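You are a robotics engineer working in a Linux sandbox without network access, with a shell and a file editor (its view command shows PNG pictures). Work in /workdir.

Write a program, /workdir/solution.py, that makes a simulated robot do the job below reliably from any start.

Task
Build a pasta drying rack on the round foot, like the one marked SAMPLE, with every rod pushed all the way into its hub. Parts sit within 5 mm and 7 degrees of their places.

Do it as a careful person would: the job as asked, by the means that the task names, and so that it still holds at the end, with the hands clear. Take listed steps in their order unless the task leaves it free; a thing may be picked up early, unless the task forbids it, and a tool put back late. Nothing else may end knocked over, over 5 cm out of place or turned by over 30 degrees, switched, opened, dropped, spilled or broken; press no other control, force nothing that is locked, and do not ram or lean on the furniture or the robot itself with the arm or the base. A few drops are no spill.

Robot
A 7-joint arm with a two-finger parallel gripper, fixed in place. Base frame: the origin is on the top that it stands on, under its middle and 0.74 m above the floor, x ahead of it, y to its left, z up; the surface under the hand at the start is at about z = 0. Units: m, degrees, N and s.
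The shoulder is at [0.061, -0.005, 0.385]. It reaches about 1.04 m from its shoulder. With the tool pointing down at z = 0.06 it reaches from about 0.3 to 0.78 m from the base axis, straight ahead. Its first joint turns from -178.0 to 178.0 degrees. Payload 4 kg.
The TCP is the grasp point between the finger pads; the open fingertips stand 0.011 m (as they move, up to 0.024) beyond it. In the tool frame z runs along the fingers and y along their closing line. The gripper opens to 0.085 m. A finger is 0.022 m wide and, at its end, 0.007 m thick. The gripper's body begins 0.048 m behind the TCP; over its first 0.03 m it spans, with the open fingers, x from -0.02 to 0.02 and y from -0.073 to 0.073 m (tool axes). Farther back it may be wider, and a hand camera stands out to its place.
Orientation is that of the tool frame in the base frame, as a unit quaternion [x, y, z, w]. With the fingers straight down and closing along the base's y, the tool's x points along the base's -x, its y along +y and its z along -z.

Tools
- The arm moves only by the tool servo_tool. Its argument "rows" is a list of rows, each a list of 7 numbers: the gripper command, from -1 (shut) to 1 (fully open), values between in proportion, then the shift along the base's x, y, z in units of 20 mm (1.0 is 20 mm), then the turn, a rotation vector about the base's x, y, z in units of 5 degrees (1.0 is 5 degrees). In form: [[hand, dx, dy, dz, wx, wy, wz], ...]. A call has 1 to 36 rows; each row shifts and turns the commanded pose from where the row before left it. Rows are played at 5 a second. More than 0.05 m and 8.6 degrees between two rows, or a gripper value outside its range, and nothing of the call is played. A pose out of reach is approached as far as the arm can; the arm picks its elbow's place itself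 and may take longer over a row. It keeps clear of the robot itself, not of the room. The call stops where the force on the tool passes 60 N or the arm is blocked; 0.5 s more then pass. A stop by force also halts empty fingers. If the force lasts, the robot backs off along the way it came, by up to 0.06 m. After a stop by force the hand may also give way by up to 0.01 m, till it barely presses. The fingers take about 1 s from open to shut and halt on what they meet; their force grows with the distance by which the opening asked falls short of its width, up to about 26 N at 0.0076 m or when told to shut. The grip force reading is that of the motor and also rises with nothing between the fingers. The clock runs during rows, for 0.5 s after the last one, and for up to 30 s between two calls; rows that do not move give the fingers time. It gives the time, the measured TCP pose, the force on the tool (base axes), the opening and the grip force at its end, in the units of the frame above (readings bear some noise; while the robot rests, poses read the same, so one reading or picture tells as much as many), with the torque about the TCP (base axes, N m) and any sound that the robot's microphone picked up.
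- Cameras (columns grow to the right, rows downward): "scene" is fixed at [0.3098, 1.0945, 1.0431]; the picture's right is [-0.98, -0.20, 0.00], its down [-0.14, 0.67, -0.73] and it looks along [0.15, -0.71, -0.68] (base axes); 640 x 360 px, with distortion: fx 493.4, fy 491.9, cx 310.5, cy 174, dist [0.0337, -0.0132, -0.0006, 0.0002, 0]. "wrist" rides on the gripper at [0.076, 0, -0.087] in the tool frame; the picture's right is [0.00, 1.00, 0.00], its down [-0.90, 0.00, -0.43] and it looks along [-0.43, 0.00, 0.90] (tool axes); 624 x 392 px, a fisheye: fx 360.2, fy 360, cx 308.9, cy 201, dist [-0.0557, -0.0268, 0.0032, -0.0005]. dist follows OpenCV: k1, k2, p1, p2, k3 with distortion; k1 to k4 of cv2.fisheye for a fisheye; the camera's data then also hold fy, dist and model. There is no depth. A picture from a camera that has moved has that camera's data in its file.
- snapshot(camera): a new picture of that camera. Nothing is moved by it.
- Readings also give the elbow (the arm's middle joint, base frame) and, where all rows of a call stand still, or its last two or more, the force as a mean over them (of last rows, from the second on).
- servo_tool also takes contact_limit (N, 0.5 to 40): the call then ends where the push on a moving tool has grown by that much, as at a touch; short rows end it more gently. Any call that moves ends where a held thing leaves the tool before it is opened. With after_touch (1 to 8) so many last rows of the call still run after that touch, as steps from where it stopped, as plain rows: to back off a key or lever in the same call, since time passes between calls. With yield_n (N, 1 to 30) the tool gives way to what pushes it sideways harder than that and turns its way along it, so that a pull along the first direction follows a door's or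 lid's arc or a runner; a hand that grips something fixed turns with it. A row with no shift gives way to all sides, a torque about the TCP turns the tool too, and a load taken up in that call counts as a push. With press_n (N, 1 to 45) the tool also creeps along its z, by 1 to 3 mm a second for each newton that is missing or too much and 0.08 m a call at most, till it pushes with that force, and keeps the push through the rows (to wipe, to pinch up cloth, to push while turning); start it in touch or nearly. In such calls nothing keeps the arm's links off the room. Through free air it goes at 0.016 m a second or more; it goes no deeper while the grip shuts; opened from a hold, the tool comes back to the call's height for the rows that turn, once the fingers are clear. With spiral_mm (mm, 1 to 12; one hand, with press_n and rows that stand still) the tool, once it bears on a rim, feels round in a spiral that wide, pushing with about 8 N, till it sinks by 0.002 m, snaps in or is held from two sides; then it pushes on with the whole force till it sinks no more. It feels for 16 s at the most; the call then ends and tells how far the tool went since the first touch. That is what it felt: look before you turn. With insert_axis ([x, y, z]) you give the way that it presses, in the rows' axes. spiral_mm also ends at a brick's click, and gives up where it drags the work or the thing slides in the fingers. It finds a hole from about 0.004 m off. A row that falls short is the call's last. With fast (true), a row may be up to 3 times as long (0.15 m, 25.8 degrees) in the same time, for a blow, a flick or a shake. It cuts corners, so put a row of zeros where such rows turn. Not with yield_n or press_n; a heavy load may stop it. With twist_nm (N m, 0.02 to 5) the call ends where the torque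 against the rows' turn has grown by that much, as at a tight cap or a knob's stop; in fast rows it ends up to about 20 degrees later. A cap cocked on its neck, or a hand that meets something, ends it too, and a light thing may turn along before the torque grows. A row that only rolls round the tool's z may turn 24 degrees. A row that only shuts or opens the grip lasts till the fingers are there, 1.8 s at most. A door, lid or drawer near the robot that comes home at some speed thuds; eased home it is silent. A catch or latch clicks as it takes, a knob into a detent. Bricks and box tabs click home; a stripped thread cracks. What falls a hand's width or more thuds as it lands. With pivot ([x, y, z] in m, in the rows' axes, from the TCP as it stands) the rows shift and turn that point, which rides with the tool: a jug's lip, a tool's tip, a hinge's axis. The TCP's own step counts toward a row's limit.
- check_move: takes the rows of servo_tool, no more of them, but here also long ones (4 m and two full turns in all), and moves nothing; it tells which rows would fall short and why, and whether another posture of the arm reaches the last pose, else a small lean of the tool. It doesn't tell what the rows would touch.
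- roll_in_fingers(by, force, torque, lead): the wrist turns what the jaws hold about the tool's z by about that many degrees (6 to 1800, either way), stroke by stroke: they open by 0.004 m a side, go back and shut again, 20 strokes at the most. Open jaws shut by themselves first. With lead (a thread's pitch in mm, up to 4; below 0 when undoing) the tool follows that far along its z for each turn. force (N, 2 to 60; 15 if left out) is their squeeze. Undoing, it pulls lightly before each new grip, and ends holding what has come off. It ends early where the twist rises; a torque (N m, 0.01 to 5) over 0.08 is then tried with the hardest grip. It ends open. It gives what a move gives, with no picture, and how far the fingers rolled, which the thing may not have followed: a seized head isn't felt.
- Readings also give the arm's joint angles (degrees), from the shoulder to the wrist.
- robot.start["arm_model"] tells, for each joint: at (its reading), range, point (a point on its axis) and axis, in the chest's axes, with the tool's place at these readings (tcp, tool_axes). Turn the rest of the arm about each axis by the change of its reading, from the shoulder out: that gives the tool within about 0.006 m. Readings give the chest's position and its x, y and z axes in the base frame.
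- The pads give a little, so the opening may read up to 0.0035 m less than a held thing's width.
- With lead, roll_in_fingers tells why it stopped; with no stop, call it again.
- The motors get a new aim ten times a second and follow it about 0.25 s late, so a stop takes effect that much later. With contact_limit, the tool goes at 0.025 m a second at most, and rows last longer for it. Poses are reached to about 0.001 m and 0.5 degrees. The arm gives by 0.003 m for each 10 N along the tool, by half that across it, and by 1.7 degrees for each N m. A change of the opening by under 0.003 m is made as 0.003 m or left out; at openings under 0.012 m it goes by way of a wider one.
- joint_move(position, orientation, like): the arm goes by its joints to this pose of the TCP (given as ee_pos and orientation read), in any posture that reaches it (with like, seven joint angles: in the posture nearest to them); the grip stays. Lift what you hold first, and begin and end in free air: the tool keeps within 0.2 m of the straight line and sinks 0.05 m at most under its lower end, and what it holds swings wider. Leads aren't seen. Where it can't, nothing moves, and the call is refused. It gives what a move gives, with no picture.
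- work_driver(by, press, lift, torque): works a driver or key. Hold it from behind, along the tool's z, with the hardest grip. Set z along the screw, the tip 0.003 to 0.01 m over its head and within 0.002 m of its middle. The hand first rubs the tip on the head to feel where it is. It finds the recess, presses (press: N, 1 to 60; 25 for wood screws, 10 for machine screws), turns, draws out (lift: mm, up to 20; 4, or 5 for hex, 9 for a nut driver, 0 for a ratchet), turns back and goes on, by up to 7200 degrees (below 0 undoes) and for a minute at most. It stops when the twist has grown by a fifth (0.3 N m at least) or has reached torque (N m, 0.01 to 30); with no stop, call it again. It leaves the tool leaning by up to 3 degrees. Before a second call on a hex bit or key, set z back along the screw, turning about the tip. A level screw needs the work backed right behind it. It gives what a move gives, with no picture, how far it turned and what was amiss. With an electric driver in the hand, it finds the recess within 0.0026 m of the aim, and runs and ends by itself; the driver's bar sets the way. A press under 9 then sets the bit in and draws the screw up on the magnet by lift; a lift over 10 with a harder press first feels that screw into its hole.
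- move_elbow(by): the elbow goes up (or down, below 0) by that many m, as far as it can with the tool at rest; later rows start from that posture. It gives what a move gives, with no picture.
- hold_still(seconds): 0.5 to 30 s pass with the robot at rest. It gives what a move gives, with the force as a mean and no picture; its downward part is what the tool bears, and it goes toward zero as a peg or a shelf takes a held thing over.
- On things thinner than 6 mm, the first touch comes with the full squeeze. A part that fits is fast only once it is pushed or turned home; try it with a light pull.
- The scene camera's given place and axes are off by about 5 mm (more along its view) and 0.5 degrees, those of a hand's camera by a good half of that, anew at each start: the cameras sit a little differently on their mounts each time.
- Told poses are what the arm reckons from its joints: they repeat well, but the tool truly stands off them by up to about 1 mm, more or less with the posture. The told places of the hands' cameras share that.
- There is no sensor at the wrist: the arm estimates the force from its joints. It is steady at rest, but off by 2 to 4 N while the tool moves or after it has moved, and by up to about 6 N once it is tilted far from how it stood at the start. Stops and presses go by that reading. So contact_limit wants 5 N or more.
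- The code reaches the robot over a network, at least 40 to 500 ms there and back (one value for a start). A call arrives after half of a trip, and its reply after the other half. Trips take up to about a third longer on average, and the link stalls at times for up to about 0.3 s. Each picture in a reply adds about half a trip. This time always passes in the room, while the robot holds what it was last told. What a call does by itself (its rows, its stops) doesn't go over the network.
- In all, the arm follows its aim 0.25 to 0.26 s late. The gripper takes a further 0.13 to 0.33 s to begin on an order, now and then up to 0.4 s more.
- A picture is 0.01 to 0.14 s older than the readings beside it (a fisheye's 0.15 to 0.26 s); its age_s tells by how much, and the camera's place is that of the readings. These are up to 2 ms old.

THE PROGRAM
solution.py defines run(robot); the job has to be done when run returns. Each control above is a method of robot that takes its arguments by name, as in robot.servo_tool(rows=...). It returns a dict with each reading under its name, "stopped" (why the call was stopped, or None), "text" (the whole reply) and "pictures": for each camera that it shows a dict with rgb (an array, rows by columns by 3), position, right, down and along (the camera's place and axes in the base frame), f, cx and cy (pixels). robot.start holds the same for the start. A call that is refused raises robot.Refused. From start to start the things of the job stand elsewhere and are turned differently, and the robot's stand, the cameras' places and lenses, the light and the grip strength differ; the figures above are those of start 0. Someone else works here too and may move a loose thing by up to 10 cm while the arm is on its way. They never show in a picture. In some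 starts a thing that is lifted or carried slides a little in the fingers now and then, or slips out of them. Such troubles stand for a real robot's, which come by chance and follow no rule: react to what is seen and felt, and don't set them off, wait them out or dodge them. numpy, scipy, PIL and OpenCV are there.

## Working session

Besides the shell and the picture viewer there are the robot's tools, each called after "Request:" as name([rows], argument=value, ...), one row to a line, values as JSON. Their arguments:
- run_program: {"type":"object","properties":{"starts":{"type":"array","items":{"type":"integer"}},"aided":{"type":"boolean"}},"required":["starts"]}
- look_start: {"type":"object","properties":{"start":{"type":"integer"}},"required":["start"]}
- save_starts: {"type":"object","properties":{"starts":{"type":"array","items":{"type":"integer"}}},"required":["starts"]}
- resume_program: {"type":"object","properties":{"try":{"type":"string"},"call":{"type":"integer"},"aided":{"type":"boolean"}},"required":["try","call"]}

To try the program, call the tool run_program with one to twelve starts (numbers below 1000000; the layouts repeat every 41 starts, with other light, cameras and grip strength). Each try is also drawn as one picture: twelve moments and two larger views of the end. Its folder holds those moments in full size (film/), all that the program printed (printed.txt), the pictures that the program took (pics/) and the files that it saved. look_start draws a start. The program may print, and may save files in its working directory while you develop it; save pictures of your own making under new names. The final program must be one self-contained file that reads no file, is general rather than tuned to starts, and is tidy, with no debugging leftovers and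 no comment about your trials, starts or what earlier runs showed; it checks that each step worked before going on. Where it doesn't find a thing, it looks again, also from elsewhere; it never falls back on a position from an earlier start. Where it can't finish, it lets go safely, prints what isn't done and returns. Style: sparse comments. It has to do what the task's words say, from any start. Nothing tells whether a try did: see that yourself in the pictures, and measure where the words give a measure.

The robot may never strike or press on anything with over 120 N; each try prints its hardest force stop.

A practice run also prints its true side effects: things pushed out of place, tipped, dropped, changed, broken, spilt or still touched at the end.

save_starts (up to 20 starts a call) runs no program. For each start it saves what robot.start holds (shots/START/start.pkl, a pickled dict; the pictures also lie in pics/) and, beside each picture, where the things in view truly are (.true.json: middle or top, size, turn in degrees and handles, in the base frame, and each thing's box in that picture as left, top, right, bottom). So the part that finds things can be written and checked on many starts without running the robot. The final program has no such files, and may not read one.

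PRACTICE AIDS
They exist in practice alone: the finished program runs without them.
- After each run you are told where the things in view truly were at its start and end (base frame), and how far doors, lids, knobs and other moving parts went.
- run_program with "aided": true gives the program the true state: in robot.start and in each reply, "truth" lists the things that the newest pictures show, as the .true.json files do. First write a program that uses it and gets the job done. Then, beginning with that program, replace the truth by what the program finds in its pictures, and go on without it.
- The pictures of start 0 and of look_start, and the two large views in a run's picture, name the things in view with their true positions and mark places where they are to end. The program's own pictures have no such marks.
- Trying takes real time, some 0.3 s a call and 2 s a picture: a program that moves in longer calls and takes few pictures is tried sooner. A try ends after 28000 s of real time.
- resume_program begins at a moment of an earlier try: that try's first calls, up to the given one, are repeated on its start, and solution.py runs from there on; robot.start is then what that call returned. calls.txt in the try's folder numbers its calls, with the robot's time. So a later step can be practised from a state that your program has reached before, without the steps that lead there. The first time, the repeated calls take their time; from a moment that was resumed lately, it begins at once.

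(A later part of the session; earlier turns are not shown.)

```bash
cd /workdir && cat src/p3_kin.py src/p4_arm.py
```

```text
# ---------------------------------------------------------------- reach and clearance

SHOULDER = np.array([0.06, 0., 0.385])
UPPER_ARM, FOREARM, HAND, EASY_REACH = 0.4208, 0.3143, 0.3095, 0.46
HAND_BALLS = np.array(
    [[0, 0, -z, 0.042] for z in (0.095, 0.13, 0.165, 0.2)] + [[0, 0, -0.25, 0.062], [0, 0, -0.31, 0.065]]
    + [[-0.043, 0, -0.105, 0.025], [0.078, 0, -0.1, 0.025], [0, 0, -0.06, 0.022]]
    + [b for k in (-1, 1) for b in ([0.062, k * 0.028, -0.155, 0.027], [0, k * 0.047, -0.058, 0.025])])
MAST = [-0.052, 0.182, 0.1, -0.052, 0.182, 1.0, 0.032]
STAND = [[0.06, 0, 0.1, 0.06, 0, 0.42, 0.048]] + [[x, -0.11, 0.087, x, 0.205, 0.087, 0.02] for x in (0.109, 0.07, 0.03)]


def frames(poses):
    s = np.asarray(poses, float)
    angles = np.stack([s[..., 3], s[..., 5], -s[..., 4]], -1).reshape(-1, 3)
    return (Rot.from_euler('ZXY', angles, degrees=True).as_matrix() @ FLIP).reshape(s.shape[:-1] + (3, 3))


def azimuth(p):
    return bearing(p[..., :3] - SHOULDER)


def poses_at(point, angles):
    poses = np.c_[np.broadcast_to(point, (len(angles), 3)), angles]
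    poses[:, 3] = azimuth(poses) + wrap(poses[:, 3] - azimuth(poses))
    return poses


def moved(poses, by):
    poses = np.array(poses, float)
    poses[..., :3] += by
    return poses


def backed(poses, distance):
    return moved(poses, -distance * frames(poses)[..., 2])


def hand_balls(opening, load=()):
    y, z = opening / 2, tip_depth(opening)
    fingers = [[0, k * (y + dy), z - dz, r] for k in (-1, 1)
               for dy, dz, r in ((0.002, 0.009, 0.011), (0.005, 0.028, 0.013), (0.014, 0.05, 0.017))]
    return np.vstack([HAND_BALLS, fingers, np.reshape(load, (-1, 4))])


def posture(poses):
    """Elbow, wrist and strain (1 is a joint's limit) with the elbow up."""
    R = frames(poses)
    x, z = R[..., 0], R[..., 2]
    wrist = poses[:, :3] - HAND * z
    v = wrist - SHOULDER
    out, span = unit(v * [1, 1, 0]), np.linalg.norm(v, axis=1)
    bent = np.arccos(np.clip((span ** 2 - UPPER_ARM ** 2 - FOREARM ** 2) / (2 * UPPER_ARM * FOREARM), -1, 1))
    lift = np.arctan2(flat(v), v[:, 2]) - np.arctan2(FOREARM * np.sin(bent), UPPER_ARM + FOREARM * np.cos(bent))
    elbow = SHOULDER + UPPER_ARM * (np.sin(lift)[:, None] * out + np.cos(lift)[:, None] * UP)
    fore = unit(wrist - elbow)
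    nod = np.degrees(np.arctan2(dot(z, np.cross(np.cross(UP, out), fore)), dot(z, fore)))
    kink = np.degrees(np.arccos(np.clip(dot(z, fore), -1, 1)))
    turn = poses[:, 3] - azimuth(poses)
    twist = turn + wrap(np.degrees(np.arctan2(dot(np.cross(x, fore), z), dot(x, fore))) - turn)
    # The wrist may pass through its straight position only within the plane of the arm.
    nod = np.where((np.abs(dot(z, np.cross(UP, out))) < 0.05) & (nod > -30), np.maximum(nod, 9), nod)
    strain = np.max([(span - 0.66) / 0.068, (0.31 - span) / 0.052, (28 - nod) / 20, (kink - 95) / 18, (np.abs(twist) - 130) / 60,
                     (0.17 - flat(v)) / 0.06, (8 - np.degrees(lift)) / 20, 0 * span], 0)
    return elbow, wrist, strain


def segment_gaps(points, bars):
    a, d = bars[:, :3], bars[:, 3:6] - bars[:, :3]
    length = dot(d, d) + 1e-12
    along = points @ d.T - dot(a, d)
    t = np.clip(along / length, 0, 1)
    square = dot(points, points)[..., None] - 2 * points @ a.T + dot(a, a) - 2 * t * along + t * t * length
    return np.sqrt(np.maximum(square, 0)) - bars[:, 6]


class Room:
    """Obstacles: bars (end, end, radius) and upright drums (x, y, radius, bottom, top)."""

    def __init__(self, bars=(), drums=()):
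        self.bars = np.array([MAST] + list(bars) + STAND, float)
        self.drums = np.array([[0, 0, 9., -1., 0.]] + list(drums), float)

    def gaps(self, balls, bars=slice(None)):
        p, d = balls[..., :3], self.drums
        side = flat(p[..., None, :2] - d[:, :2]) - d[:, 2]
        over = np.maximum(d[:, 3] - p[..., 2:], p[..., 2:] - d[:, 4])
        drums = np.hypot(np.maximum(side, 0), np.maximum(over, 0)) + np.minimum(np.maximum(side, over), 0)
        return np.minimum(drums.min(-1), segment_gaps(p, self.bars[bars]).min(-1)) - balls[..., 3]

    def check(self, poses, balls):
        """Clearance and strain of each pose."""
        elbow, wrist, strain = posture(poses)
        hand = poses[:, None, :3] + balls[:, :3] @ frames(poses).transpose(0, 2, 1)
        hand = np.dstack([hand, np.broadcast_to(balls[:, 3], hand.shape[:2])])
        t = np.array([0, 0.25, 0.5, 0.75])[:, None]
        arm = np.hstack([elbow[:, None] + t * (end - elbow)[:, None] for end in (wrist, SHOULDER)])
        arm = np.dstack([arm, np.full(arm.shape[:2], 0.052)])
        return np.minimum(self.gaps(hand).min(1), self.gaps(arm, slice(-len(STAND))).min(1)), strain

    def cost(self, poses, balls):
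        gap, strain = self.check(poses, balls)
        cost = 2 * strain ** 2 + 3 * np.clip(1 - gap / 0.035, 0, 1) ** 2
        return np.where((gap > 0.006) & (strain < 1), cost, np.inf)

    def route(self, start, goal, balls):
        """Legs of poses from start to goal that stay in reach and clear of everything."""
        ends = np.array([start, goal])
        end_gap, end_strain = self.check(ends, balls)
        a, b = polar(ends)
        rng, n = np.random.default_rng(0), 1500
        vias = np.tile([a, a, b, b], (n, 1, 1))
        wild = rng.choice([0, 0.5, 1, 2], (n, 2, 1))
        vias[:, 1:3, :2] += wild * rng.normal(size=(n, 2, 2)) * [8, 0.05]
        vias[:, 1:3, 2] += rng.random((n, 2)) ** 0.7 * np.maximum(0.52 - vias[:, 1:3, 2], 0)
        vias[::2, 1:3, 2] = rng.uniform(max(a[2], b[2]), max(a[2], b[2], 0.52), (n // 2, 1))
        vias[:, 1:3, 3:] += (wild > 0.7) * rng.random((n, 2, 1)) * ([b - a, a - b] * np.ones(6))[:, 3:]
        vias[:, 1:3, 5] *= rng.choice([0, 1], (n, 2))
        vias[0] = a, a, b, b
        order = np.argsort(steps(vias[:, :-1], vias[:, 1:]).sum(1), kind='stable')
        for margin, tries in ((0.04, 500), (0.025, n), (0.01, n)):
            for way in vias[order[:tries]]:
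                legs = [cartesian(np.linspace(u, v, int(2 * k) + 2))
                        for u, v, k in zip(way, way[1:], steps(way[:-1], way[1:])) if k > 0]
                path = np.vstack([ends[:1]] + legs)
                away = np.linalg.norm(path[:, None, :3] - ends[:, :3], axis=2)
                need = np.minimum(margin, (end_gap + 0.1 * away).min(1)) - 0.004
                limit = np.maximum(0.97, (end_strain + 0.05 - 2 * away).max(1))
                if np.all(posture(path)[2] < limit) and np.all(self.check(path, balls)[0] > need):
                    return [leg[1:] for leg in legs]
        raise Trouble('found no free way for the arm')


def polar(poses):
    az = azimuth(poses)
    return np.c_[az, flat(poses[:, :3] - SHOULDER), poses[:, 2], poses[:, 3] - az, poses[:, 4:]]


def cartesian(s):
    p = SHOULDER + toward(s[:, 0]) * s[:, 1:2]
    return np.c_[p[:, :2], s[:, 2], s[:, 3] + s[:, 0], s[:, 4:]]


def steps(u, v):
    """Rows needed between polar poses."""
    d = v - u
    arc = np.radians(d[..., 0]) * np.maximum(u[..., 1], v[..., 1])
    shift = np.sqrt(arc ** 2 + d[..., 1] ** 2 + d[..., 2] ** 2)
    turn = np.sqrt((np.abs(d[..., 3]) + np.abs(d[..., 0]) / 2) ** 2 + d[..., 4] ** 2 + d[..., 5] ** 2)
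    return np.hypot(shift / 0.04, np.maximum(turn, np.abs(d[..., 0] + d[..., 3])) / 7.5)


def obstacles(parts):
    """Bars and drums that stand for the parts."""
    bars, drums = [], []
    for part in parts:
        x, y, z = part.p
        if part.kind == 'rod':
            bars.append([*part.point(-0.076), *part.point(0.076), RADIUS['rod']])
        elif part.kind == 'cradle':
            bars += [[*part.point(s) - 0.095 * part.R[:, 0], *part.point(s) + 0.095 * part.R[:, 0], 0.008] for s in (-0.05, 0.05)]
        elif part.kind == 'sample':
            drums += [[x, y, 0.085, 0, 0.05], [x, y, 0.03, 0, 0.36], [x, y, 0.175, 0.18, 0.315]]
        elif part.axis[2] < 0.9:
            bars.append([*part.point(0.01), *part.point(HEIGHT[part.kind]), RADIUS[part.kind] + 0.004])
        else:
            drums.append([x, y, RADIUS[part.kind], z, z + HEIGHT[part.kind]])
            if part.kind in PEG_TURN:
                drums.append([x, y, 0.011, z, z + HEIGHT[part.kind] + PEG_H])
    return bars, drums


# ---------------------------------------------------------------- grasps

PITCHES = np.arange(-45, 46, 7.5)
BODY_WIDTH = {'post': 0.0276, 'hub': 0.055, 'knob': 0.0315, 'rod': 0.012}
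HOVER, SIGHT = 0.07, (-0.022, 0.058)


def by_peg(part):
    return part.upright and part.kind in PEG_TURN


def grip_width(part):
    return 0.016 if by_peg(part) else BODY_WIDTH[part.kind]


def gape(width):
    """The opening with which the fingers go around something that wide."""
    return width + min(0.02, 1.2 * width)


def grasp_angles(part):
    if by_peg(part):
        return grid(part.yaw + PEG_TURN[part.kind] + np.arange(4) * 90, PITCHES, [0])
    if part.upright:
        return grid(azimuth(part.p) + np.arange(0, 360, 30), np.r_[PITCHES, 52.5, 60], [0])
    headings = bearing(part.axis) + np.array([0, 180])
    if part.kind == 'rod':
        return grid(headings, PITCHES[1:-1] if part.cradled else PITCHES, [-20, -10, 0, 10, 20])
    angles = grid(headings, np.arange(-60, 61, 7.5), [0])
    slant = np.abs(frames(poses_at(part.p, angles))[..., 2] @ part.axis)
    return angles[slant < (0.8 if part.kind == 'post' else 1)]


def grasps(part, angles):
    """Poses that take a standing part by its peg, if it has one, and else by its body."""
    pitch, roll = np.radians(angles[:, 1:2]), np.radians(angles[:, 2:])
    steep = np.cos(pitch) * np.cos(roll)
    corner = 0.011 * np.abs(np.sin(pitch)) * np.cos(roll) + 0.02 * np.abs(np.sin(roll))
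    point, inset = part.middle, 0.011 + 0 * pitch
    if by_peg(part):
        point = part.point(HEIGHT[part.kind]) + (0.0015 + corner + 0.011 * steep) * UP
    elif part.kind == 'rod':
        point = part.point(0.02 * np.sign(toward(angles[:, 0]) @ part.axis)[:, None])
        inset = np.minimum(((0.0125 if part.cradled else 0.0048) - corner) / steep, 0.0104)
    elif not part.upright:
        inset = np.minimum((RADIUS[part.kind] - 0.003 - corner) / steep, 0.008)
    return backed(poses_at(point, angles), tip_depth(grip_width(part)) - inset)


def in_hand(part, pose, p, R):
    """A part in the tool's frame, once the fingers have shut on it and squared it."""
    if part.upright:
        held = Part.standing(part.kind, part.p, pose[3] - PEG_TURN.get(part.kind, 0))
    else:
        sense = np.sign(toward(pose[3]) @ part.axis)
        tilt = np.degrees(np.arccos(part.axis[2] * (sense if part.kind == 'rod' else 1)))
        held = Part.lying(part.kind, part.p, pose[3] + 180 * (sense < 0 and part.kind != 'rod'), tilt)
        held.p = part.middle - MIDDLE[part.kind] * held.axis
    held = held.seen_from(p, R)
    held.p[1] = 0
    return held


def placings(held, point, angles):
    """Poses that put the held part's origin at the point."""
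    poses = poses_at(point, angles)
    return moved(poses, -frames(poses) @ held.p)


def level_pitch(held):
    """The pitch at which a held rod is level, or any other held part upright."""
    x, _, z = held.axis
    return np.degrees(np.arctan2(z, x) if held.kind == 'rod' else np.arctan2(x, -z))


def resting_pitch(held):
    """The pitch for setting a held part down, and its tilt then: upright if the hand can, else lying."""
    pitch = level_pitch(held)
    if held.kind == 'rod':
        return pitch, 90
    return (pitch, 0) if abs(pitch) < 62 else (pitch - 90 * np.sign(pitch), 90)


def set_poses(held, spot, headings):
    pitch, tilt = resting_pitch(held)
    height = Part.resting(held.kind, spot, 0, tilt).middle[2]
    return placings(Part(held.kind, held.middle), at(spot, height), grid(headings, [pitch], [0]))


def lean_cost(poses):
    return (poses[:, 4] ** 2 + poses[:, 5] ** 2) / 900


def seat_on(below, kind):
    return Part.standing(kind, below.p + HEIGHT[below.kind] * UP, below.yaw + PEG_TURN[below.kind])


def spoke(hub, hole):
    """The place of a rod that is all the way in a hole; its axis points at the hub."""
    direction = hub.yaw + 90 * hole
    return Part.lying('rod', hub.p + HOLE_Z * UP + (HOLE_END + ROD_HALF) * toward(direction), direction + 180)


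def entry_costs(rod, leans, room):
    """The cost of putting a rod into its place with each pitch and roll."""
    poses = grasps(rod, np.c_[np.full(len(leans), bearing(rod.axis)), leans])
    way = [poses, moved(poses, -0.034 * rod.axis), moved(poses, -SIGHT[0] * rod.axis + SIGHT[1] * UP), backed(poses, HOVER)]
    cost = room.cost(np.vstack(way), hand_balls(gape(BODY_WIDTH['rod']))).reshape(len(way), -1)
    return cost.max(0) + leans[:, 1] ** 2 / 1500


# ---------------------------------------------------------------- the arm

class Arm:
    """Moves the hand and keeps track of the pose that it was last told."""

    def __init__(self, robot):
        self.robot = robot
        self.read(robot.start)
        self.opening = 0. if self.reading['finger_force'] > 8 else min(self.width, 0.085)
        self.pose = np.r_[self.p, azimuth(self.p) + self.reading['joint angles'][6], 0, 0]
        self.settle()

    def read(self, reading):
        self.reading = reading
        self.p = np.array(reading['ee_pos'], float)
        self.R = Rot.from_quat(reading['orientation']).as_matrix()
        self.width = reading['grip_width']
        self.lift = reading['force'][2]

    def settle(self):
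        heading, roll, pitch = Rot.from_matrix(self.R @ FLIP).as_euler('ZXY', degrees=True)
        self.pose = np.r_[self.p, self.pose[3] + wrap(heading - self.pose[3]), -pitch, roll]
        self.aim_p, self.aim_R = self.p.copy(), self.R.copy()

    def play(self, poses, rest=0, **options):
        """Plays one row for each pose; tells whether the hand got to the last."""
        poses = np.vstack([poses] + [poses[-1]] * rest)
        p = np.vstack([self.aim_p, poses[:, :3]])
        R = np.concatenate([[self.aim_R], frames(poses)])
        turns = Rot.from_matrix(R[1:] @ R[:-1].transpose(0, 2, 1)).as_rotvec(degrees=True)
        hand = np.full(len(poses), np.clip(self.opening / 0.0425 - 1, -1, 1))
        rows = np.c_[hand, np.diff(p, axis=0) / 0.02, turns / 5].round(6)
        for i in range(0, len(rows), 36):
            self.read(self.robot.servo_tool(rows=rows[i:i + 36].tolist(), **options))
            k = min(i + 36, len(rows))
            self.pose, self.aim_p, self.aim_R = poses[k - 1], p[k], R[k]
            miss = Rot.from_matrix(self.R @ R[k].T).as_rotvec(degrees=True)
            if self.reading['stopped'] or np.linalg.norm(self.p - p[k]) > 0.012 or np.linalg.norm(miss) > 3:
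                self.settle()
                return False
        if rest and not options:
            self.aim_p = self.aim_p + 0.3 * (self.p - self.aim_p)
            self.aim_R = spin(0.3 * miss) @ self.aim_R
        return True

    def line(self, goal, step=0.02, rest=0, **options):
        goal = np.array(goal, float)
        goal[3] = self.pose[3] + wrap(goal[3] - self.pose[3])
        d = goal - self.pose
        n = int(max(np.linalg.norm(d[:3]) / step, np.abs(d[3:]).sum() / 6)) + 1
        return self.play(np.linspace(self.pose, goal, n + 1)[1:], rest, **options)

    def follow(self, legs):
        """Plays a route in stages, between which the elbow is kept from swinging out."""
        poses = np.vstack([np.vstack([leg[::-2][::-1], leg[-1]]) for leg in legs] or [self.pose])
        stages = np.array_split(poses, len(poses) // 16 + 1)
        for stage in stages:
            arrived = self.play(stage, rest=int(stage is stages[-1]))
            self.raise_elbow()
            if not arrived:
                return False
        return True

    def grip(self, opening):
        self.opening = opening
        hand = float(np.clip(opening / 0.0425 - 1, -1, 1))
        self.read(self.robot.servo_tool(rows=[[hand, 0, 0, 0, 0, 0, 0]]))
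        return self.width

    def raise_elbow(self):
        sag = posture(self.pose[None])[0][0, 2] - self.reading['elbow'][2]
        if sag > 0.012 and not self.reading['stopped']:
            self.read(self.robot.move_elbow(by=float(min(sag, 0.1))))
```

```bash
cd /workdir && cat dev/debug.py dev/drop.py dev/L.py dev/sv.py dev/tr.py dev/ed.py dev/restore.py dev/x.py dev/judge.py; ls runs | tail -20
```

```text
import pickle, time, traceback
np.set_printoptions(precision=4, suppress=True, linewidth=200)
_n = [0]; _J = [None]
_print = print; _log = open('log.txt', 'w'); _sum = []
def print(*a, **k):
    _print(*a, **k, file=_log, flush=True)
    if a and isinstance(a[0], str) and a[0][:1] not in ' >': _sum.append(' '.join(map(str, a))[-300:])
def _fmt(a):
    if isinstance(a, Part): return f'{a.kind}{(a.p*1e3).round(1)}y{(bearing(a.axis) if a.kind=="rod" else a.yaw):.1f}' + (f' ax{a.axis.round(3)}' if abs(a.axis[1]) < 1e-2 and abs(a.axis[2]) < 0.99999 and abs(a.axis[0])>1e-4 else '')
    if isinstance(a, (float, np.floating)): return f'{a:.4f}'
    if isinstance(a, (list, tuple)): return '[' + ','.join(_fmt(x) for x in a[:3]) + ']'
    if isinstance(a, View): return f'v{getattr(a, "n", "")}'
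    if callable(a): return 'f'
    return str(a)
def _wrap(cls, name, pre=False, extra=None):
    f = getattr(cls, name)
    def g(self, *a, **k):
        if pre: print(f'> {name}', *map(_fmt, a), f't={self.arm.reading["time_s"]:.0f}')
        r = f(self, *a, **k)
        if not pre or extra: print(f'  {name}', *map(_fmt, a), '->', _fmt(r), extra(self) if extra else '')
        return r
    setattr(cls, name, g)
def _look(self, f=Job.look):
    v = f(self); v.n = _n[0]; _n[0] += 1; _J[0] = self
    d = dict(v.lens); d.update(p=v.p, R=v.R, w=v.opening, mount=self.mount, q=self.arm.reading['joint angles'], truth=_T[0],
        parts=[(g, q.kind, q.p.copy(), q.R.copy()) for g in ('fixed', 'loose', 'stack', 'spokes') for q in (getattr(self, g) if g != 'spokes' else self.spokes.values())], keys=list(self.spokes), cradled=[q.cradled for q in self.loose], span=self.span, middle=self.middle, call=_T[1], held=self.held and (self.held.kind, self.held.p.copy(), self.held.R.copy()))
    pickle.dump(d, open(f'v{v.n}.pkl', 'wb')); return v
Job.look = _look
_T = [None, 0]
_quiet = [0]
def _hush(name):
    f = globals()[name]
    def g(*a, **k):
        _quiet[0] += 1
        try: r = f(*a, **k)
        finally: _quiet[0] -= 1
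        print(f'    {name}', *map(_fmt, a), '->', _fmt(r), (r[1].axis.round(2), ((r[1].p - a[0].p) @ a[0].axis * -1e3).round(1) if name == 'fit_spoke' else '') if r[1] else '')
        return r
    globals()[name] = g
_hush('fit_spoke'); _hush('fit_fallen')
def _measure(part, views, *a, f=measure, **k):
    q, p = f(part, views, *a, **k)
    if not k.get('peg') and not _quiet[0]: print(f'      m {_fmt(views)} q{q:.2f} {_fmt(p)} d{((p.p-part.p)*1e3).round(1)}' + (' tilt %.1f' % np.degrees(np.arccos(np.clip(p.axis @ part.axis, -1, 1)))))
    return q, p
measure = _measure
def _play(self, poses, rest=0, f=Arm.play, **o):
    r = f(self, poses, rest, **o)
    if not r or o: print('    play', r, str(self.reading['stopped'])[:50], 'miss', ((self.p - poses[-1][:3]) * 1e3).round(1), 'pose', poses[-1][3:].round(1), 'F', self.reading['force'], '' if r else self.reading['joint angles'])
    return r
Arm.play = _play
for _m in ('survey', 'take_stock', 'place_foot', 'clear_site', 'add_part', 'add_rod', 'shift', 'seek', 'recover', 'check_rack', 'identify', 'press_down', 'on_rack', 'straighten', 'adjust', 'push_in', 'draw_out'):
    if hasattr(Job, _m): _wrap(Job, _m, True)
_wrap(Job, 'tip_gap')
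_wrap(Job, 'pick', False, lambda s: f'w={s.arm.width} pose={s.arm.pose.round(3)} q={s.arm.reading["joint angles"]} {_fmt(s.held)}')
_wrap(Job, 'feel', False, lambda s: f'{_fmt(s.held)} lp={level_pitch(s.held):.1f}')
_wrap(Job, 'let_go', False, lambda s: f'pose={s.arm.pose.round(3)} q={s.arm.reading["joint angles"]}')
class _Spy:
    def __init__(s, r): s.r = r
    def __getattr__(s, n):
        a = getattr(s.r, n)
        if n not in ('snapshot', 'servo_tool', 'move_elbow'): return a
        def g(**k):
            o = a(**k); _T[1] += 1
            if n == 'move_elbow': print('    elbow', round(k['by'], 3), _J[0] and _J[0].arm.reading['joint angles'][:3], o['joint angles'][:3], o['stopped'])
            if n == 'snapshot': _T[0] = o.get('truth')
            return o
        return g
def run(robot, f=run):
    try: f(_Spy(robot))
    except Exception: print(traceback.format_exc()[-900:])
    print('END', _J[0].arm.reading['time_s'], 'pics', _n[0]); _print(' | '.join(_sum).replace('Setback: ', '').replace(' out of the fingers', '')[-900:])

_rng = [None]; _due = [None]; _count = [0]
_P = {'rod': 0.2, 'post': 0.5, 'hub': 0.4, 'knob': 0.5, 'foot': 0.3}
def _lift(self, f=Job.lift):
    if _rng[0] is None: _rng[0] = np.random.default_rng(int(self.robot.start['pictures']['wrist']['rgb'].sum()))
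    _due[0] = _rng[0].integers(3, 36) if _rng[0].random() < _P[self.held.kind] and self.setbacks < 2 else None
    f(self)
Job.lift = _lift
def _play2(self, poses, rest=0, f=Arm.play, **o):
    if _due[0] is None or not _J[0].held or o: return f(self, poses, rest, **o)
    if _due[0] >= len(poses):
        _due[0] -= len(poses); return f(self, poses, rest, **o)
    k, _due[0], real = _due[0], None, self.robot
    class R:
        def servo_tool(s, rows):
            for r in rows[k:]: r[0] = min((_J[0].span + 0.03) / 0.0425 - 1, 1)
            real.servo_tool(rows=rows[:k + 3] + [[rows[-1][0], 0, 0, 0, 0, 0, 0]] * 2)
            o = real.servo_tool(rows=[[-1, 0, 0, 0, 0, 0, 0]]); o['stopped'] = 'injected'; return o
    print(f' INJECT {_J[0].held.kind} call {_T[1]}'); self.robot = R()
    try: return f(self, poses, rest, **o)
    finally: self.robot = real
Arm.play = _play2
import glob,pickle,os,sys,time,json
for f in 'p1_base p2_cam p2b_find p2c_fit p3_kin p4_arm p5_job'.split(): exec(compile(open(f'/workdir/src/{f}.py').read(),f,'exec'))
np.set_printoptions(precision=4,suppress=True,linewidth=200)
def load(f,mount=None):
    d=pickle.load(open(f,'rb')); v=View(d,d['p'],d['R'],d['w'],d.get('mount',np.zeros(6)) if mount is None else mount); v.d=d
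    v.parts={g:[Part(*q[1:]) for q in d.get('parts',[]) if q[0]==g] for g in ('fixed','loose','stack','spokes')}
    v.held=d.get('held') and Part(*d['held']); return v
def run_dir(r,s=None): return sorted(glob.glob(f'/workdir/runs/{r:03d}_start{"*" if s is None else s}'))[0]
def lv(r,s,n): return load(f'{run_dir(r,s)}/v{n}.pkl')
DIRS=sorted(d for d in glob.glob('/workdir/runs/01[56]_start*') if os.path.exists(d+'/rod.pkl'))
def tile(ims,cols,out='/workdir/pics/a.png'):
    h=max(i.shape[0] for i in ims);w=max(i.shape[1] for i in ims)
    ims=[np.pad(i if i.ndim==3 else np.dstack([i]*3),((0,h-i.shape[0]),(0,w-i.shape[1]),(0,0))) for i in ims]
    while len(ims)%cols: ims.append(ims[0]*0)
    cv2.imwrite(out,np.vstack([np.hstack(ims[k:k+cols]) for k in range(0,len(ims),cols)]))
def zoom(v,P,half=80,s=4,gamma=1):
    u=v.pixels(np.asarray(P,float)) if len(P)==3 else P; x0,y0=int(u[0]-half),int(u[1]-half)
    M=np.array([[s,0,-x0*s+(s-1)/2],[0,s,-y0*s+(s-1)/2]],float)
    im=cv2.warpAffine((255*(v.rgb[:,:,::-1]/255)**gamma).astype(np.uint8),M,(int(2*half*s),int(2*half*s)),flags=cv2.INTER_CUBIC)
    def dots(Q,col=(0,0,255),r=1):
        for q in v.pixels(Q)@M[:,:2].T+M[:,2]: cv2.circle(im,tuple((q*16).astype(int).tolist()),int(r*16),col,-1,cv2.LINE_AA,4)
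    return im,dots
def overlay(v,parts,c=(312,196),half=196,s=1.3):
    im,dots=zoom(v,c,half,s)
    for q,col in zip(parts,itertools.cycle([(0,0,255),(255,0,0),(255,0,255)])):
        P=q.p+outline(q.kind,(v.eye-q.p)@q.R)[0]@q.R.T
        dots(P[v.sees(P,v.pixels(P))],col,1.2)
    return im
def fixpose(v,v0):
    e,A=lens_frame(v.lens); v.R=A.T@np.array([[0,1,0],[-.9026,0,-.4305],[-.4305,0,.9026]]); v.p=e-v.R@[.076,0,-.0855]; return v
exec(open('dev/L.py').read())
ims=[]
for a in sys.argv[2:]:
    r,s,n=map(int,a.split(':')); v=lv(r,s,n)
    P=([v.held.carried_to(v.p,v.R)] if v.held else [])+v.parts['stack'][-1:]
    if sys.argv[1]=='z': ims.append(overlay(v,P,(312,130),130,2))
    elif sys.argv[1]=='raw': ims.append(v.rgb[:,:,::-1].astype(np.uint8).copy())
    else: ims.append(overlay(v,P+v.parts['loose']+v.parts['spokes'],(312,312),312,1)[:392].copy())
    cv2.putText(ims[-1],a,(5,20),0,.6,(255,255,0),2)
tile(ims,3 if len(ims)!=4 else 2)
exec(open('dev/judge.py').read().split("if __name__")[0])
r,s,a,b=map(int,sys.argv[1:5])
for i in range(a,b+1):
    d=pickle.load(open(f'{run_dir(r,s)}/v{i}.pkl','rb'))
    if len(sys.argv)>5: print(i,[(t['name'][-3:],t['centre'],t['yaw'],t['tilt']) for t in d['truth'] if t['centre'][2]>float(sys.argv[5]) or 'foot' in t['name']])
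    else: print(i,judge(d['truth']))
def sub(f, a, b):
    f = '/workdir/' + (f if '/' in f else 'src/' + f + '.py'); s = open(f).read(); assert s.count(a) == 1, (f, s.count(a), a); open(f, 'w').write(s.replace(a, b))

def restore(robot, f):
    import os
    j = Job(robot); d = pickle.load(open(f, 'rb')); j.mount = d['mount']; _J[0] = j
    P = {g: [Part(*q[1:]) for q in d['parts'] if q[0] == g] for g in ('fixed', 'loose', 'stack', 'spokes')}
    j.fixed, j.loose, j.stack = P['fixed'], P['loose'], P['stack']
    j.spokes = dict(zip(d.get('keys', [(l, h) for l in (2, 3, 4) for h in (0, 2, 1, 3)]), P['spokes']))
    for q, c in zip(j.loose, d.get('cradled', [q.kind == 'rod' for q in j.loose])): q.cradled = c
    j.held = d['held'] and Part(*d['held']); j.middle = d.get('middle', azimuth((j.stack or j.of_kind('foot'))[0].p))
    j.span = d.get('span', j.arm.width)
    for i in range(7):
        e = pickle.load(open(os.path.dirname(f) + f'/v{i}.pkl', 'rb')); j.maps.append(View(e, e['p'], e['R'], e['w'], j.mount))
    return j
exec(open('/workdir/dev/restore.py').read())
def run(robot):
  try:
    F = [('028_start3/v119', 3), ('028_start18/v77', 3), ('024_start18/v57', 2)]
    f, hole = min(F, key=lambda f: np.linalg.norm(pickle.load(open(f'/workdir/runs/{f[0]}.pkl', 'rb'))['p'] - robot.start['ee_pos']))
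    j = restore(_Spy(robot), f'/workdir/runs/{f}.pkl'); a = j.arm; hub = j.stack[-1]; roll = round(a.pose[5])
    def pose_at(out, up=0., side=0., pitch=0., yaw=0.):
        rod = spoke(hub, hole)
        return placings(Part('rod', j.held.point(0.07)), rod.point(0.07 - out / 1e3) + up / 1e3 * UP + side / 1e3 * rod.R[:, 0], [[bearing(rod.axis) + yaw, level_pitch(j.held) + pitch, roll]])[0]
    for mean, amp, dip in ((0.4, 1.4, 1), (0.6, 1.4, 0), (0.4, 1.4, 2), (0.3, 1.8, 1), (0.3, 1., 1), (-0.2, 1, 1)):
        out = []
        j.go(pose_at(-22, 58)); v = j.look(); j.feel(v); j.refresh_top([v])
        j.line(pose_at(34, 48)); j.line(pose_at(28, -3), 0.015, rest=2)
        j.trace([pose_at(o, u) for o, u in [(24, -3), (20, -3), (17, -3), (15, -3)] + [(15, u) for u in np.arange(-2.5, 3.1, .5)] + [(14, 1.5), (13, 0)]])
        out.append('in %.1f' % (j.tip_gap(hub) * 1e3))
        for rep in range(3):
            outs = np.r_[np.linspace(13, -2, 13), np.full(4, -2)]
            j.trace([pose_at(o, mean + amp * np.sin(np.pi / 4 * k), 0, -dip) for k, o in enumerate(outs)])
            g = j.tip_gap(hub); out.append(f'{g * 1e3:.1f}')
            j.trace([pose_at(o, np.sin(np.pi / 4 * k)) for k, o in enumerate(np.r_[np.linspace(-2, 13, 9), [13] * 8])])
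        j.line(pose_at(40), 0.003); j.line(pose_at(40, 48))
        print(f'mean {mean} amp {amp} dip {dip}', *out, round(level_pitch(j.held), 1))
  except Exception: print(traceback.format_exc()[-900:])
  _print('\n'.join(_sum))
exec(open('dev/L.py').read())
def judge(T):
    foot=[t for t in T if 'foot' in t['name']]
    if not foot: return 'no foot'
    f=foot[0]; c=np.array(f['centre']); out=[]
    for t in sorted(T,key=lambda t:t['centre'][2]):
        p=np.array(t['centre'])
        if p[2]<0.09: continue
        lev=round((p[2]-0.2)/0.046) if p[2]>0.15 else 0
        dy=wrap(t['yaw']-f['yaw']-30*lev,90)
        if 'rod' in t['name']:
            a=wrap(bearing(p-c)-f['yaw']-30*lev,90)
            out.append(f"r{lev}[{(flat(p-c)-0.088)*1e3:+.0f},{np.radians(a)*88:+.0f},{dy:+.0f}°]")
        else: out.append(f"{t['name'][5:]}[{flat(p-c)*1e3:.0f},{dy:+.0f}°]")
    return ' '.join(out)
if __name__=='__main__':
    for a in sys.argv[1:]:
        r,s,*n=map(int,a.split(':')); n=n[0] if n else len(glob.glob(run_dir(r,s)+'/v*.pkl'))-1
        print(a,judge(pickle.load(open(f'{run_dir(r,s)}/v{n}.pkl','rb'))['truth']))
024_start18
024_start3
024_start34
024_start39
025_start18
026_start18
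027_start39
028_start0
028_start18
028_start3
028_start39
029_start18
030_start3
031_start18
032_start1
032_start13
032_start2
032_start37
032_start5
032_start9
```

```bash
cd /workdir && sed -n 128,175p runs/032_start13/log.txt | cut -c1-220
```

```text
      m [v58] q1.00 hub[ 540.9 -157.4  174.5]y55.7 d[ 0.2 -0.5 -0. ] tilt 0.0
    fit_spoke rod[ 613.6 -207.   203.5]y145.7 [v58] -> [0.8980,rod[ 614.2 -206.9  200.3]y146.1] (array([-0.83,  0.56,  0.05]), np.float64(0.5))
> add_part hub t=360
      m [v59] q0.91 hub[ 357.3 -121.    -0. ]y-0.0 d[ 0.4 -0.3 -0. ] tilt 0.0
    play True None miss [ 0.4 -0.1 -0.1] pose [-54.9 -15.    0. ] F [-1.9, 2.2, 1.1] 
  pick hub[ 357.2 -121.    -0. ]y5.1 f -> None w=0.0158 pose=[  0.359  -0.124   0.074 -54.919 -15.      0.   ] q=[-22.4, 46.7, 9.4, 117.3, -25.1, 32.8, -2.0] hub[15.7  0.  72.3]y31.0 ax[-0.261 -0.003 -0.965]
      m [v60] q0.94 hub[ 360.7 -126.2   76. ]y-84.8 ax[ 0.005 -0.001  1.   ] d[-0.1  0.7  1.1] tilt 0.5
      m [v60] q0.93 hub[ 360.5 -126.    75.1]y-84.7 d[-0.3  0.9  0.2] tilt 0.2
  feel v60 -> True hub[14.8 -0.2 72.3]y30.9 ax[-0.258 -0.003 -0.966] lp=-15.0
 INJECT hub call 214
    play False injected miss [-22.8   6.9  16.5] pose [115.7 -15.    0. ] F [-3.1, 2.3, -0.1] [-23.2, 26.3, -14.4, 84.8, 22.6, 65.3, 104.1]
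Setback: the hub slipped out of the fingers.
> recover t=387
> on_rack hub[ 538.7 -196.2  282. ]y72.3 t=389
      m [v63] q0.48 hub[ 541.2 -156.6  219.9]y0.0 d[ 0.3  0.8 -0.6] tilt 0.0
> check_rack t=394
      m [v64,v65] q0.56 hub[ 540.9 -156.4  220.5]y85.7 d[-0.  1.  0.] tilt 0.0
    fit_spoke rod[590.4 -83.7 203.5]y-124.3 [v64,v65] -> [0.6170,rod[588.7 -82.7 200.3]y-122.8] (array([-0.54, -0.84,  0.05]), np.float64(-0.1))
    fit_spoke rod[ 491.3 -229.1  203.5]y55.7 [v64,v65] -> [1.0000,rod[ 488.3 -228.   200.2]y53.2] (array([0.6 , 0.8 , 0.05]), np.float64(0.7))
    fit_spoke rod[ 468.1 -106.9  203.5]y-34.3 [v64,v65] -> [0.7083,rod[ 468.3 -106.9  200.8]y-34.4] (array([ 0.82, -0.56,  0.04]), np.float64(-0.1))
    fit_spoke rod[ 613.6 -206.   203.5]y145.7 [v64,v65] -> [0.9375,rod[ 614.7 -207.2  200.3]y145.4] (array([-0.82,  0.57,  0.05]), np.float64(1.6))
> add_rod 3 0 t=401
      m [v66] q0.93 rod[ 728.7 -315.3   18. ]y57.2 d[ 0.1  1.  -0. ] tilt 0.2
    play True None miss [-0.4  0.3  0.8] pose [-122.8    0.    10. ] F [-1.7, 1.3, 0.3] 
  pick rod[ 728.7 -315.3   18. ]y57.2 f -> None w=0.0115 pose=[   0.716   -0.331    0.033 -122.816    0.      10.   ] q=[-18.3, 76.0, 24.8, 45.2, -28.2, 52.9, -84.6] rod[-20.2   0.   16.1]y-0.2 ax[ 1.    -0.003  0.003]
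      m [v67] q0.96 rod[ 725.  -313.6   92.4]y-122.7 d[ 0.  -0.6 -0.2] tilt 1.1
      m [v67] q0.94 rod[ 725.  -313.5   92.6]y-122.5 d[ 0.  -0.5  0. ] tilt 0.3
  feel v67 -> True rod[-22.8  -0.3  16.1]y-0.5 ax[ 1.    -0.009  0.001] lp=0.0
      m [v68] q0.82 rod[545.  -91.3 307.4]y-94.0 d[0.  0.  0.3] tilt 0.3
      m [v68] q0.80 rod[545.  -91.3 307.1]y-94.0 d[0. 0. 0.] tilt 0.1
  feel v68 -> True rod[-20.8  -0.3  16.1]y-0.4 ax[ 1.    -0.008  0.001] lp=0.0
      m [v68] q0.62 hub[ 538.3 -158.8  220.5]y85.7 d[-2.5 -2.4  0. ] tilt 0.0
      m [v69] q0.38 hub[ 537.5 -164.6  220.5]y85.7 d[-0.8 -5.8 -0. ] tilt 0.0
  tip_gap hub[ 538.3 -158.8  220.5]y85.7 -> 0.0189 
> draw_out f t=431
      m [v70] q0.81 rod[542.1 -93.  307.4]y-93.9 d[0.  0.3 0.2] tilt 0.2
      m [v70] q0.83 rod[542.1 -92.9 307.2]y-93.9 d[ 0.   0.3 -0. ] tilt 0.0
  feel v70 -> True rod[-21.   -0.3  16.1]y-0.5 ax[ 1.    -0.008  0.   ] lp=0.0
      m [v70] q0.55 hub[ 537.5 -158.6  220.5]y85.7 d[-0.9  0.2  0. ] tilt 0.0
      m [v71] q0.32 hub[ 537.  -165.   220.5]y85.7 d[-0.4 -6.4 -0. ] tilt 0.0
  tip_gap hub[ 537.5 -158.6  220.5]y85.7 -> 0.0188 
> draw_out f t=447
      m [v72] q0.81 rod[541.  -93.1 306.8]y-93.9 d[0.  0.3 0.2] tilt 0.2
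      m [v72] q0.83 rod[541.  -93.1 306.6]y-93.9 d[0.  0.3 0. ] tilt 0.0
  feel v72 -> True rod[-20.8  -0.3  16.1]y-0.4 ax[ 1.    -0.008  0.   ] lp=0.0
      m [v72] q0.63 hub[ 537.5 -158.5  220.5]y85.7 d[0.1 0.1 0. ] tilt 0.0
      m [v73] q0.48 hub[ 536.8 -165.   220.5]y85.7 d[-0.7 -6.5  0. ] tilt 0.0
  tip_gap hub[ 537.5 -158.5  220.5]y85.7 -> 0.0195 
```

```bash
cd /workdir && grep -nE '^>|^Set|INJECT|play False|^Giv' runs/032_start2/log.txt | cut -c1-200 | head -80
```

```text
1:> survey t=0
2:> take_stock t=29
13:> place_foot t=77
20:> clear_site t=94
21:> add_part post t=94
34:> straighten t=122
37:> add_part hub t=127
50:> straighten t=159
53:> add_rod 2 0 t=164
71:> add_rod 2 2 t=202
91:> add_rod 2 1 t=242
109:> add_rod 2 3 t=280
128:> add_part hub t=319
135: INJECT hub call 204
136:    play False injected miss [-17.8 -12.  -52.5] pose [-52.2  -7.    0. ] F [0.5, -0.5, 0.0] [-8.3, 17.3, 5.7, 112.9, -5.3, 56.5, -19.1]
137:Setback: the hub slipped out of the fingers.
138:> recover t=338
139:> on_rack hub[385.9 -55.6 204. ]y-66.3 ax[ 0.003 -0.008  1.   ] t=340
140:> check_rack t=340
146:> seek hub [ 0.386  -0.0558  0.227 ] t=347
147:> identify hub [ 0.386  -0.0558  0.227 ] t=347
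151:> add_part hub t=367
161: INJECT hub call 238
162:    play False injected miss [-0.5 -0.  -0.5] pose [-90.7  45.    0. ] F [-2.3, 0.9, 2.4] [31.7, 36.4, 17.9, 87.2, 33.4, 75.4, -120.3]
163:Setback: the hub slipped out of the fingers.
164:> recover t=406
165:> on_rack hub[534.8 -45.3 265. ]y-120.5 ax[-0.004  0.002  1.   ] t=408
167:> check_rack t=413
173:> seek hub [ 0.5347 -0.0452  0.288 ] t=419
174:> identify hub [ 0.5347 -0.0452  0.288 ] t=419
176:> identify hub [0.5445 0.132  0.    ] t=452
180:> add_part hub t=470
181:> shift hub[544.3 137.9   3.4]y89.8 [0.34  0.375 0.   ] t=470
206:> straighten t=524
209:> add_rod 3 0 t=529
216: INJECT rod call 329
217:    play False injected miss [  9.4  35.4 -57.3] pose [-5.3 -0.1  4.5] F [-0.2, 1.1, -0.7] [7.8, 31.4, -3.7, 91.0, -5.0, 56.6, -8.1]
218:Setback: the rod slipped out of the fingers.
219:> recover t=548
220:> on_rack rod[516.2 123.1 253.3]y0.0 ax[1.    0.    0.002] t=549
221:> check_rack t=549
227:> seek rod [0.5162 0.1231 0.2533] t=557
228:> identify rod [0.5162 0.1231 0.2533] t=557
231:> add_rod 3 0 t=577
249:> add_rod 3 2 t=610
256: INJECT rod call 378
257:    play False injected miss [-0.5 -0.4  0.3] pose [69.  0.  0.] F [0.3, 0.2, -0.1] [-45.0, 41.1, -18.3, 63.3, 12.2, 77.2, 97.5]
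258:Setback: the rod slipped out of the fingers.
259:> recover t=629
260:> on_rack rod[ 517.7 -356.9  310.8]y68.9 t=631
261:> check_rack t=631
270:> seek rod [ 0.5177 -0.3569  0.3108] t=647
271:> identify rod [ 0.5177 -0.3569  0.3108] t=647
274:> add_rod 3 2 t=665
289:    play False stopped in row 17: the held thing left the tool; t miss [-0.  -0.2 -0.2] pose [149.3   5.2  10. ] F [2.8, 0.0, 4.3] [-17.5, 46.5, -17.8, 63.9, 19.7, 81.0, 148.2]
290:Setback: the rod slipped out of the fingers.
291:> recover t=703
292:> on_rack rod[ 608.9 -138.8  250.9]y149.6 t=705
296:> check_rack t=713
304:> add_rod 3 1 t=722
326:> add_rod 3 3 t=770
344:> add_part hub t=809
356:> straighten t=839
359:> add_rod 4 0 t=844
366: INJECT rod call 516
367:    play False injected miss [ 13.7 -84.9 -29. ] pose [-8.1  7.5  0. ] F [1.0, 1.3, 1.2] [-35.5, 42.9, 0.4, 64.7, -3.7, 65.7, 25.9]
368:Setback: the rod slipped out of the fingers.
369:> recover t=866
370:> on_rack rod[ 558.8 -345.   274.3]y-11.3 t=867
371:> check_rack t=867
383:> seek rod [ 0.5588 -0.345   0.2743] t=884
384:> identify rod [ 0.5588 -0.345   0.2743] t=884
387:> push_in [2,0] t=906
388:> adjust [2,0] t=906
392:Setback: a rod did not go all the way in.
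393:> recover t=934
394:> check_rack t=936
406:> push_in [2,0] t=952
407:> adjust [2,0] t=952
411:Setback: a rod did not go all the way in.
```

```bash
cd /workdir && sed -n 359,440p runs/032_start2/log.txt | cut -c1-220
```

```text
> add_rod 4 0 t=844
      m [v142] q0.96 rod[ 534.3 -463.5   18. ]y162.3 d[ 1.2  2.8 -0. ] tilt 0.3
    play True None miss [ 1.  -0.   0.5] pose [-17.7   7.5 -10. ] F [0.9, 0.9, 1.8] 
  pick rod[ 534.3 -463.5   18. ]y162.3 f -> None w=0.0119 pose=[  0.552  -0.466   0.034 -17.716   7.5   -10.   ] q=[-37.1, 67.0, 7.4, 65.7, -0.1, 36.6, 22.6] rod[-21.    0.   14.5]y0.3 ax[0.992 0.004 0.13 ]
      m [v143] q0.96 rod[ 532.9 -459.    92.1]y-17.4 d[ 1.1 -0.5 -0.7] tilt 1.0
      m [v143] q0.96 rod[ 533.  -458.8   92.8]y-17.6 d[ 1.2 -0.3  0.1] tilt 0.1
  feel v143 -> True rod[-19.8  -0.   14.6]y0.1 ax[0.992 0.002 0.129] lp=7.4
 INJECT rod call 516
    play False injected miss [ 13.7 -84.9 -29. ] pose [-8.1  7.5  0. ] F [1.0, 1.3, 1.2] [-35.5, 42.9, 0.4, 64.7, -3.7, 65.7, 25.9]
Setback: the rod slipped out of the fingers.
> recover t=866
> on_rack rod[ 558.8 -345.   274.3]y-11.3 t=867
> check_rack t=867
      m [v145,v146] q0.89 hub[534.1 -95.3 266.5]y179.2 d[ 0.2 -1.  -0. ] tilt 0.0
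    fit_spoke rod[490.8 -19.  203.5]y-60.7 [v145,v146] -> [1.0000,rod[494.7 -13.5 200. ]y-65.6] (array([ 0.41, -0.91,  0.05]), np.float64(2.9))
      m [v147,v148] q0.88 hub[533.8 -94.4 266.5]y179.2 d[-0.3  0.9  0. ] tilt 0.0
    fit_spoke rod[490.6 -18.1 203.5]y-60.7 [v147,v148] -> [0.8958,rod[494.4 -12.8 200.3]y-65.4] (array([ 0.42, -0.91,  0.05]), np.float64(2.7))
    fit_spoke rod[ 576.8 -171.5  203.5]y119.3 [v145,v146] -> [0.9167,rod[ 579.2 -172.   200.3]y120.9] (array([-0.51,  0.86,  0.05]), np.float64(1.6))
    fit_spoke rod[ 457.  -137.9  203.5]y29.3 [v145,v146] -> [1.0000,rod[ 454.9 -134.   200.2]y25.7] (array([0.9 , 0.43, 0.05]), np.float64(-0.1))
    fit_spoke rod[610.4 -51.7 203.5]y-150.7 [v145,v146] -> [1.0000,rod[610.8 -52.6 200.3]y-151.4] (array([-0.88, -0.48,  0.05]), np.float64(-0.0))
    fit_spoke rod[458.  -49.7 249.5]y-30.7 [v145,v146] -> [1.0000,rod[460.1 -48.  246.3]y-32.8] (array([ 0.84, -0.54,  0.05]), np.float64(-1.0))
    fit_spoke rod[ 609.2 -139.6  249.5]y149.3 [v145,v146] -> [1.0000,rod[ 608.2 -141.9  246.3]y147.4] (array([-0.84,  0.54,  0.05]), np.float64(0.3))
    fit_spoke rod[ 488.6 -170.3  249.5]y59.3 [v145,v146] -> [1.0000,rod[ 489.1 -170.5  246.4]y59.5] (array([0.51, 0.86, 0.04]), np.float64(-0.0))
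    fit_spoke rod[578.6 -19.  249.5]y-120.7 [v145,v146] -> [1.0000,rod[579.8 -19.2 246.3]y-121.5] (array([-0.52, -0.85,  0.05]), np.float64(0.5))
> seek rod [ 0.5588 -0.345   0.2743] t=884
> identify rod [ 0.5588 -0.345   0.2743] t=884
    fit_fallen rod [v149,v150] [ 0.5588 -0.345   0.    ] -> [0.9365,rod[ 534.6 -282.7    7.1]y163.2] (array([-0.96,  0.29, -0.03]), '')
    fit_fallen rod [v151,v152] [ 0.5346 -0.2827  0.    ] -> [0.9923,rod[ 535.4 -282.3    5.8]y163.5] (array([-0.96,  0.28, -0.01]), '')
> push_in [2,0] t=906
> adjust [2,0] t=906
    fit_spoke rod[490.6 -18.1 203.5]y-60.7 [] -> [0.0000,rod[490.6 -18.2 200.3]y-60.7] (array([ 0.49, -0.87,  0.05]), np.float64(-0.1))
      m [v153,v154] q0.89 hub[534.5 -95.1 266.5]y179.2 d[ 0.7 -0.7 -0. ] tilt 0.0
    fit_spoke rod[491.3 -18.8 203.5]y-60.7 [v153,v154] -> [0.8125,rod[489.3 -15.5 200.1]y-60.6] (array([ 0.49, -0.87,  0.05]), np.float64(3.9))
Setback: a rod did not go all the way in.
> recover t=934
> check_rack t=936
      m [v156,v157] q0.86 hub[534.2 -95.1 266.5]y179.2 d[-0.4 -0.  -0. ] tilt 0.0
    fit_spoke rod[490.9 -18.8 203.5]y-60.7 [v156,v157] -> [0.9167,rod[489.2 -15.6 199.9]y-60.7] (array([ 0.49, -0.87,  0.05]), np.float64(3.7))
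      m [v158,v159] q0.93 hub[534.8 -95.4 266.5]y179.2 d[ 0.6 -0.2  0. ] tilt 0.0
    fit_spoke rod[491.5 -19.1 203.5]y-60.7 [v158,v159] -> [1.0000,rod[489.2 -15.  200.1]y-60.7] (array([ 0.49, -0.87,  0.05]), np.float64(4.6))
    fit_spoke rod[ 577.7 -172.5  203.5]y119.3 [v156,v157] -> [0.9583,rod[ 581.  -171.8  200.3]y121.9] (array([-0.53,  0.85,  0.05]), np.float64(1.0))
    fit_spoke rod[ 457.9 -138.9  203.5]y29.3 [v156,v157] -> [1.0000,rod[ 456.  -136.3  200.4]y26.8] (array([0.89, 0.45, 0.04]), np.float64(0.3))
    fit_spoke rod[611.3 -52.7 203.5]y-150.7 [v156,v157] -> [1.0000,rod[610.  -52.3 200.3]y-149.9] (array([-0.86, -0.5 ,  0.05]), np.float64(-0.9))
    fit_spoke rod[458.9 -50.6 249.5]y-30.7 [v156,v157] -> [1.0000,rod[459.5 -49.3 246.4]y-32.0] (array([ 0.85, -0.53,  0.04]), np.float64(0.1))
    fit_spoke rod[ 610.2 -140.6  249.5]y149.3 [v156,v157] -> [1.0000,rod[ 609.2 -141.1  246.3]y148.5] (array([-0.85,  0.52,  0.05]), np.float64(-0.6))
    fit_spoke rod[ 489.6 -171.2  249.5]y59.3 [v156,v157] -> [1.0000,rod[ 490.5 -171.5  246.5]y60.2] (array([0.5 , 0.87, 0.04]), np.float64(-0.3))
    fit_spoke rod[579.5 -20.  249.5]y-120.7 [v156,v157] -> [1.0000,rod[579.5 -18.6 246.3]y-120.1] (array([-0.5 , -0.86,  0.05]), np.float64(1.2))
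> push_in [2,0] t=952
> adjust [2,0] t=952
    fit_spoke rod[491.5 -19.1 203.5]y-60.7 [] -> [0.0000,rod[491.5 -19.1 200.3]y-60.7] (array([ 0.49, -0.87,  0.05]), np.float64(-0.1))
      m [v160,v161] q0.88 hub[535.  -95.3 266.5]y179.2 d[ 0.2  0.  -0. ] tilt 0.0
    fit_spoke rod[491.7 -19.  203.5]y-60.7 [v160,v161] -> [0.8298,rod[489.9 -14.8 200.2]y-61.1] (array([ 0.48, -0.87,  0.05]), np.float64(4.6))
Setback: a rod did not go all the way in.
> recover t=977
> check_rack t=979
      m [v163,v164] q0.89 hub[534.5 -94.8 266.5]y179.2 d[-0.5  0.5 -0. ] tilt 0.0
    fit_spoke rod[491.2 -18.5 203.5]y-60.7 [v163,v164] -> [0.8571,rod[489.3 -15.  199.8]y-60.6] (array([ 0.49, -0.87,  0.05]), np.float64(4.0))
      m [v165,v166] q0.84 hub[534.2 -94.6 266.5]y179.2 d[-0.3  0.2 -0. ] tilt 0.0
    fit_spoke rod[490.9 -18.3 203.5]y-60.7 [v165,v166] -> [0.9167,rod[489.1 -14.  200.1]y-61.1] (array([ 0.48, -0.87,  0.05]), np.float64(4.6))
    fit_spoke rod[ 577.1 -171.7  203.5]y119.3 [v163,v164] -> [1.0000,rod[ 580.5 -172.4  200.3]y121.5] (array([-0.52,  0.85,  0.05]), np.float64(2.3))
      m [v167,v168] q0.87 hub[534.5 -95.  266.5]y179.2 d[ 0.3 -0.4 -0. ] tilt 0.0
    fit_spoke rod[ 577.5 -172.1  203.5]y119.3 [v167,v168] -> [0.6383,rod[ 581.  -173.1  200. ]y121.5] (array([-0.52,  0.85,  0.05]), np.float64(2.6))
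    fit_spoke rod[ 457.6 -138.5  203.5]y29.3 [v163,v164] -> [1.0000,rod[ 455.8 -135.8  200. ]y26.7] (array([0.89, 0.45, 0.05]), np.float64(0.3))
    fit_spoke rod[611.1 -52.3 203.5]y-150.7 [v163,v164] -> [1.0000,rod[610.1 -52.8 200.2]y-150.7] (array([-0.87, -0.49,  0.05]), np.float64(-1.1))
    fit_spoke rod[458.6 -50.2 249.5]y-30.7 [v163,v164] -> [1.0000,rod[459.2 -48.3 245.9]y-32.3] (array([ 0.84, -0.53,  0.05]), np.float64(0.5))
    fit_spoke rod[ 609.9 -140.2  249.5]y149.3 [v163,v164] -> [1.0000,rod[ 609.1 -141.3  246.3]y148.1] (array([-0.85,  0.53,  0.05]), np.float64(-0.1))
    fit_spoke rod[ 489.3 -170.9  249.5]y59.3 [v163,v164] -> [1.0000,rod[ 489.9 -171.3  246.1]y59.9] (array([0.5 , 0.86, 0.05]), np.float64(0.0))
    fit_spoke rod[579.2 -19.6 249.5]y-120.7 [v163,v164] -> [1.0000,rod[579.6 -19.1 246.3]y-120.7] (array([-0.51, -0.86,  0.05]), np.float64(0.6))
> push_in [2,0] t=1006
> adjust [2,0] t=1006
    elbow 0.014 [9.8, 30.1, -33.1] [19.2, 27.4, -19.8] None
    fit_spoke rod[491.2 -18.7 203.5]y-60.7 [] -> [0.0000,rod[491.3 -18.7 200.3]y-60.7] (array([ 0.49, -0.87,  0.05]), np.float64(-0.1))
      m [v169,v170] q0.85 hub[534.7 -95.3 266.5]y179.2 d[ 0.2 -0.3 -0. ] tilt 0.0
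    fit_spoke rod[491.4 -19.  203.5]y-60.7 [v169,v170] -> [0.7234,rod[488.6 -14.6 200. ]y-60.3] (array([ 0.49, -0.87,  0.05]), np.float64(5.2))
Setback: a rod did not go all the way in.
> recover t=1033
> check_rack t=1035
      m [v172,v173] q0.83 hub[534.5 -95.3 266.5]y179.2 d[-0.2  0.  -0. ] tilt 0.0
    fit_spoke rod[491.2 -19.  203.5]y-60.7 [v172,v173] -> [1.0000,rod[488.4 -14.4 200. ]y-60.5] (array([ 0.49, -0.87,  0.05]), np.float64(5.5))
      m [v174,v175] q0.83 hub[534.8 -95.2 266.5]y179.2 d[0.3 0.1 0. ] tilt 0.0
    fit_spoke rod[491.5 -18.9 203.5]y-60.7 [v174,v175] -> [0.7234,rod[488.3 -13.6 200. ]y-60.4] (array([ 0.49, -0.87,  0.05]), np.float64(6.2))
    fit_spoke rod[ 577.8 -172.3  203.5]y119.3 [v172,v173] -> [0.9583,rod[ 581.1 -173.8  200.4]y121.1] (array([-0.52,  0.86,  0.05]), np.float64(3.0))
```

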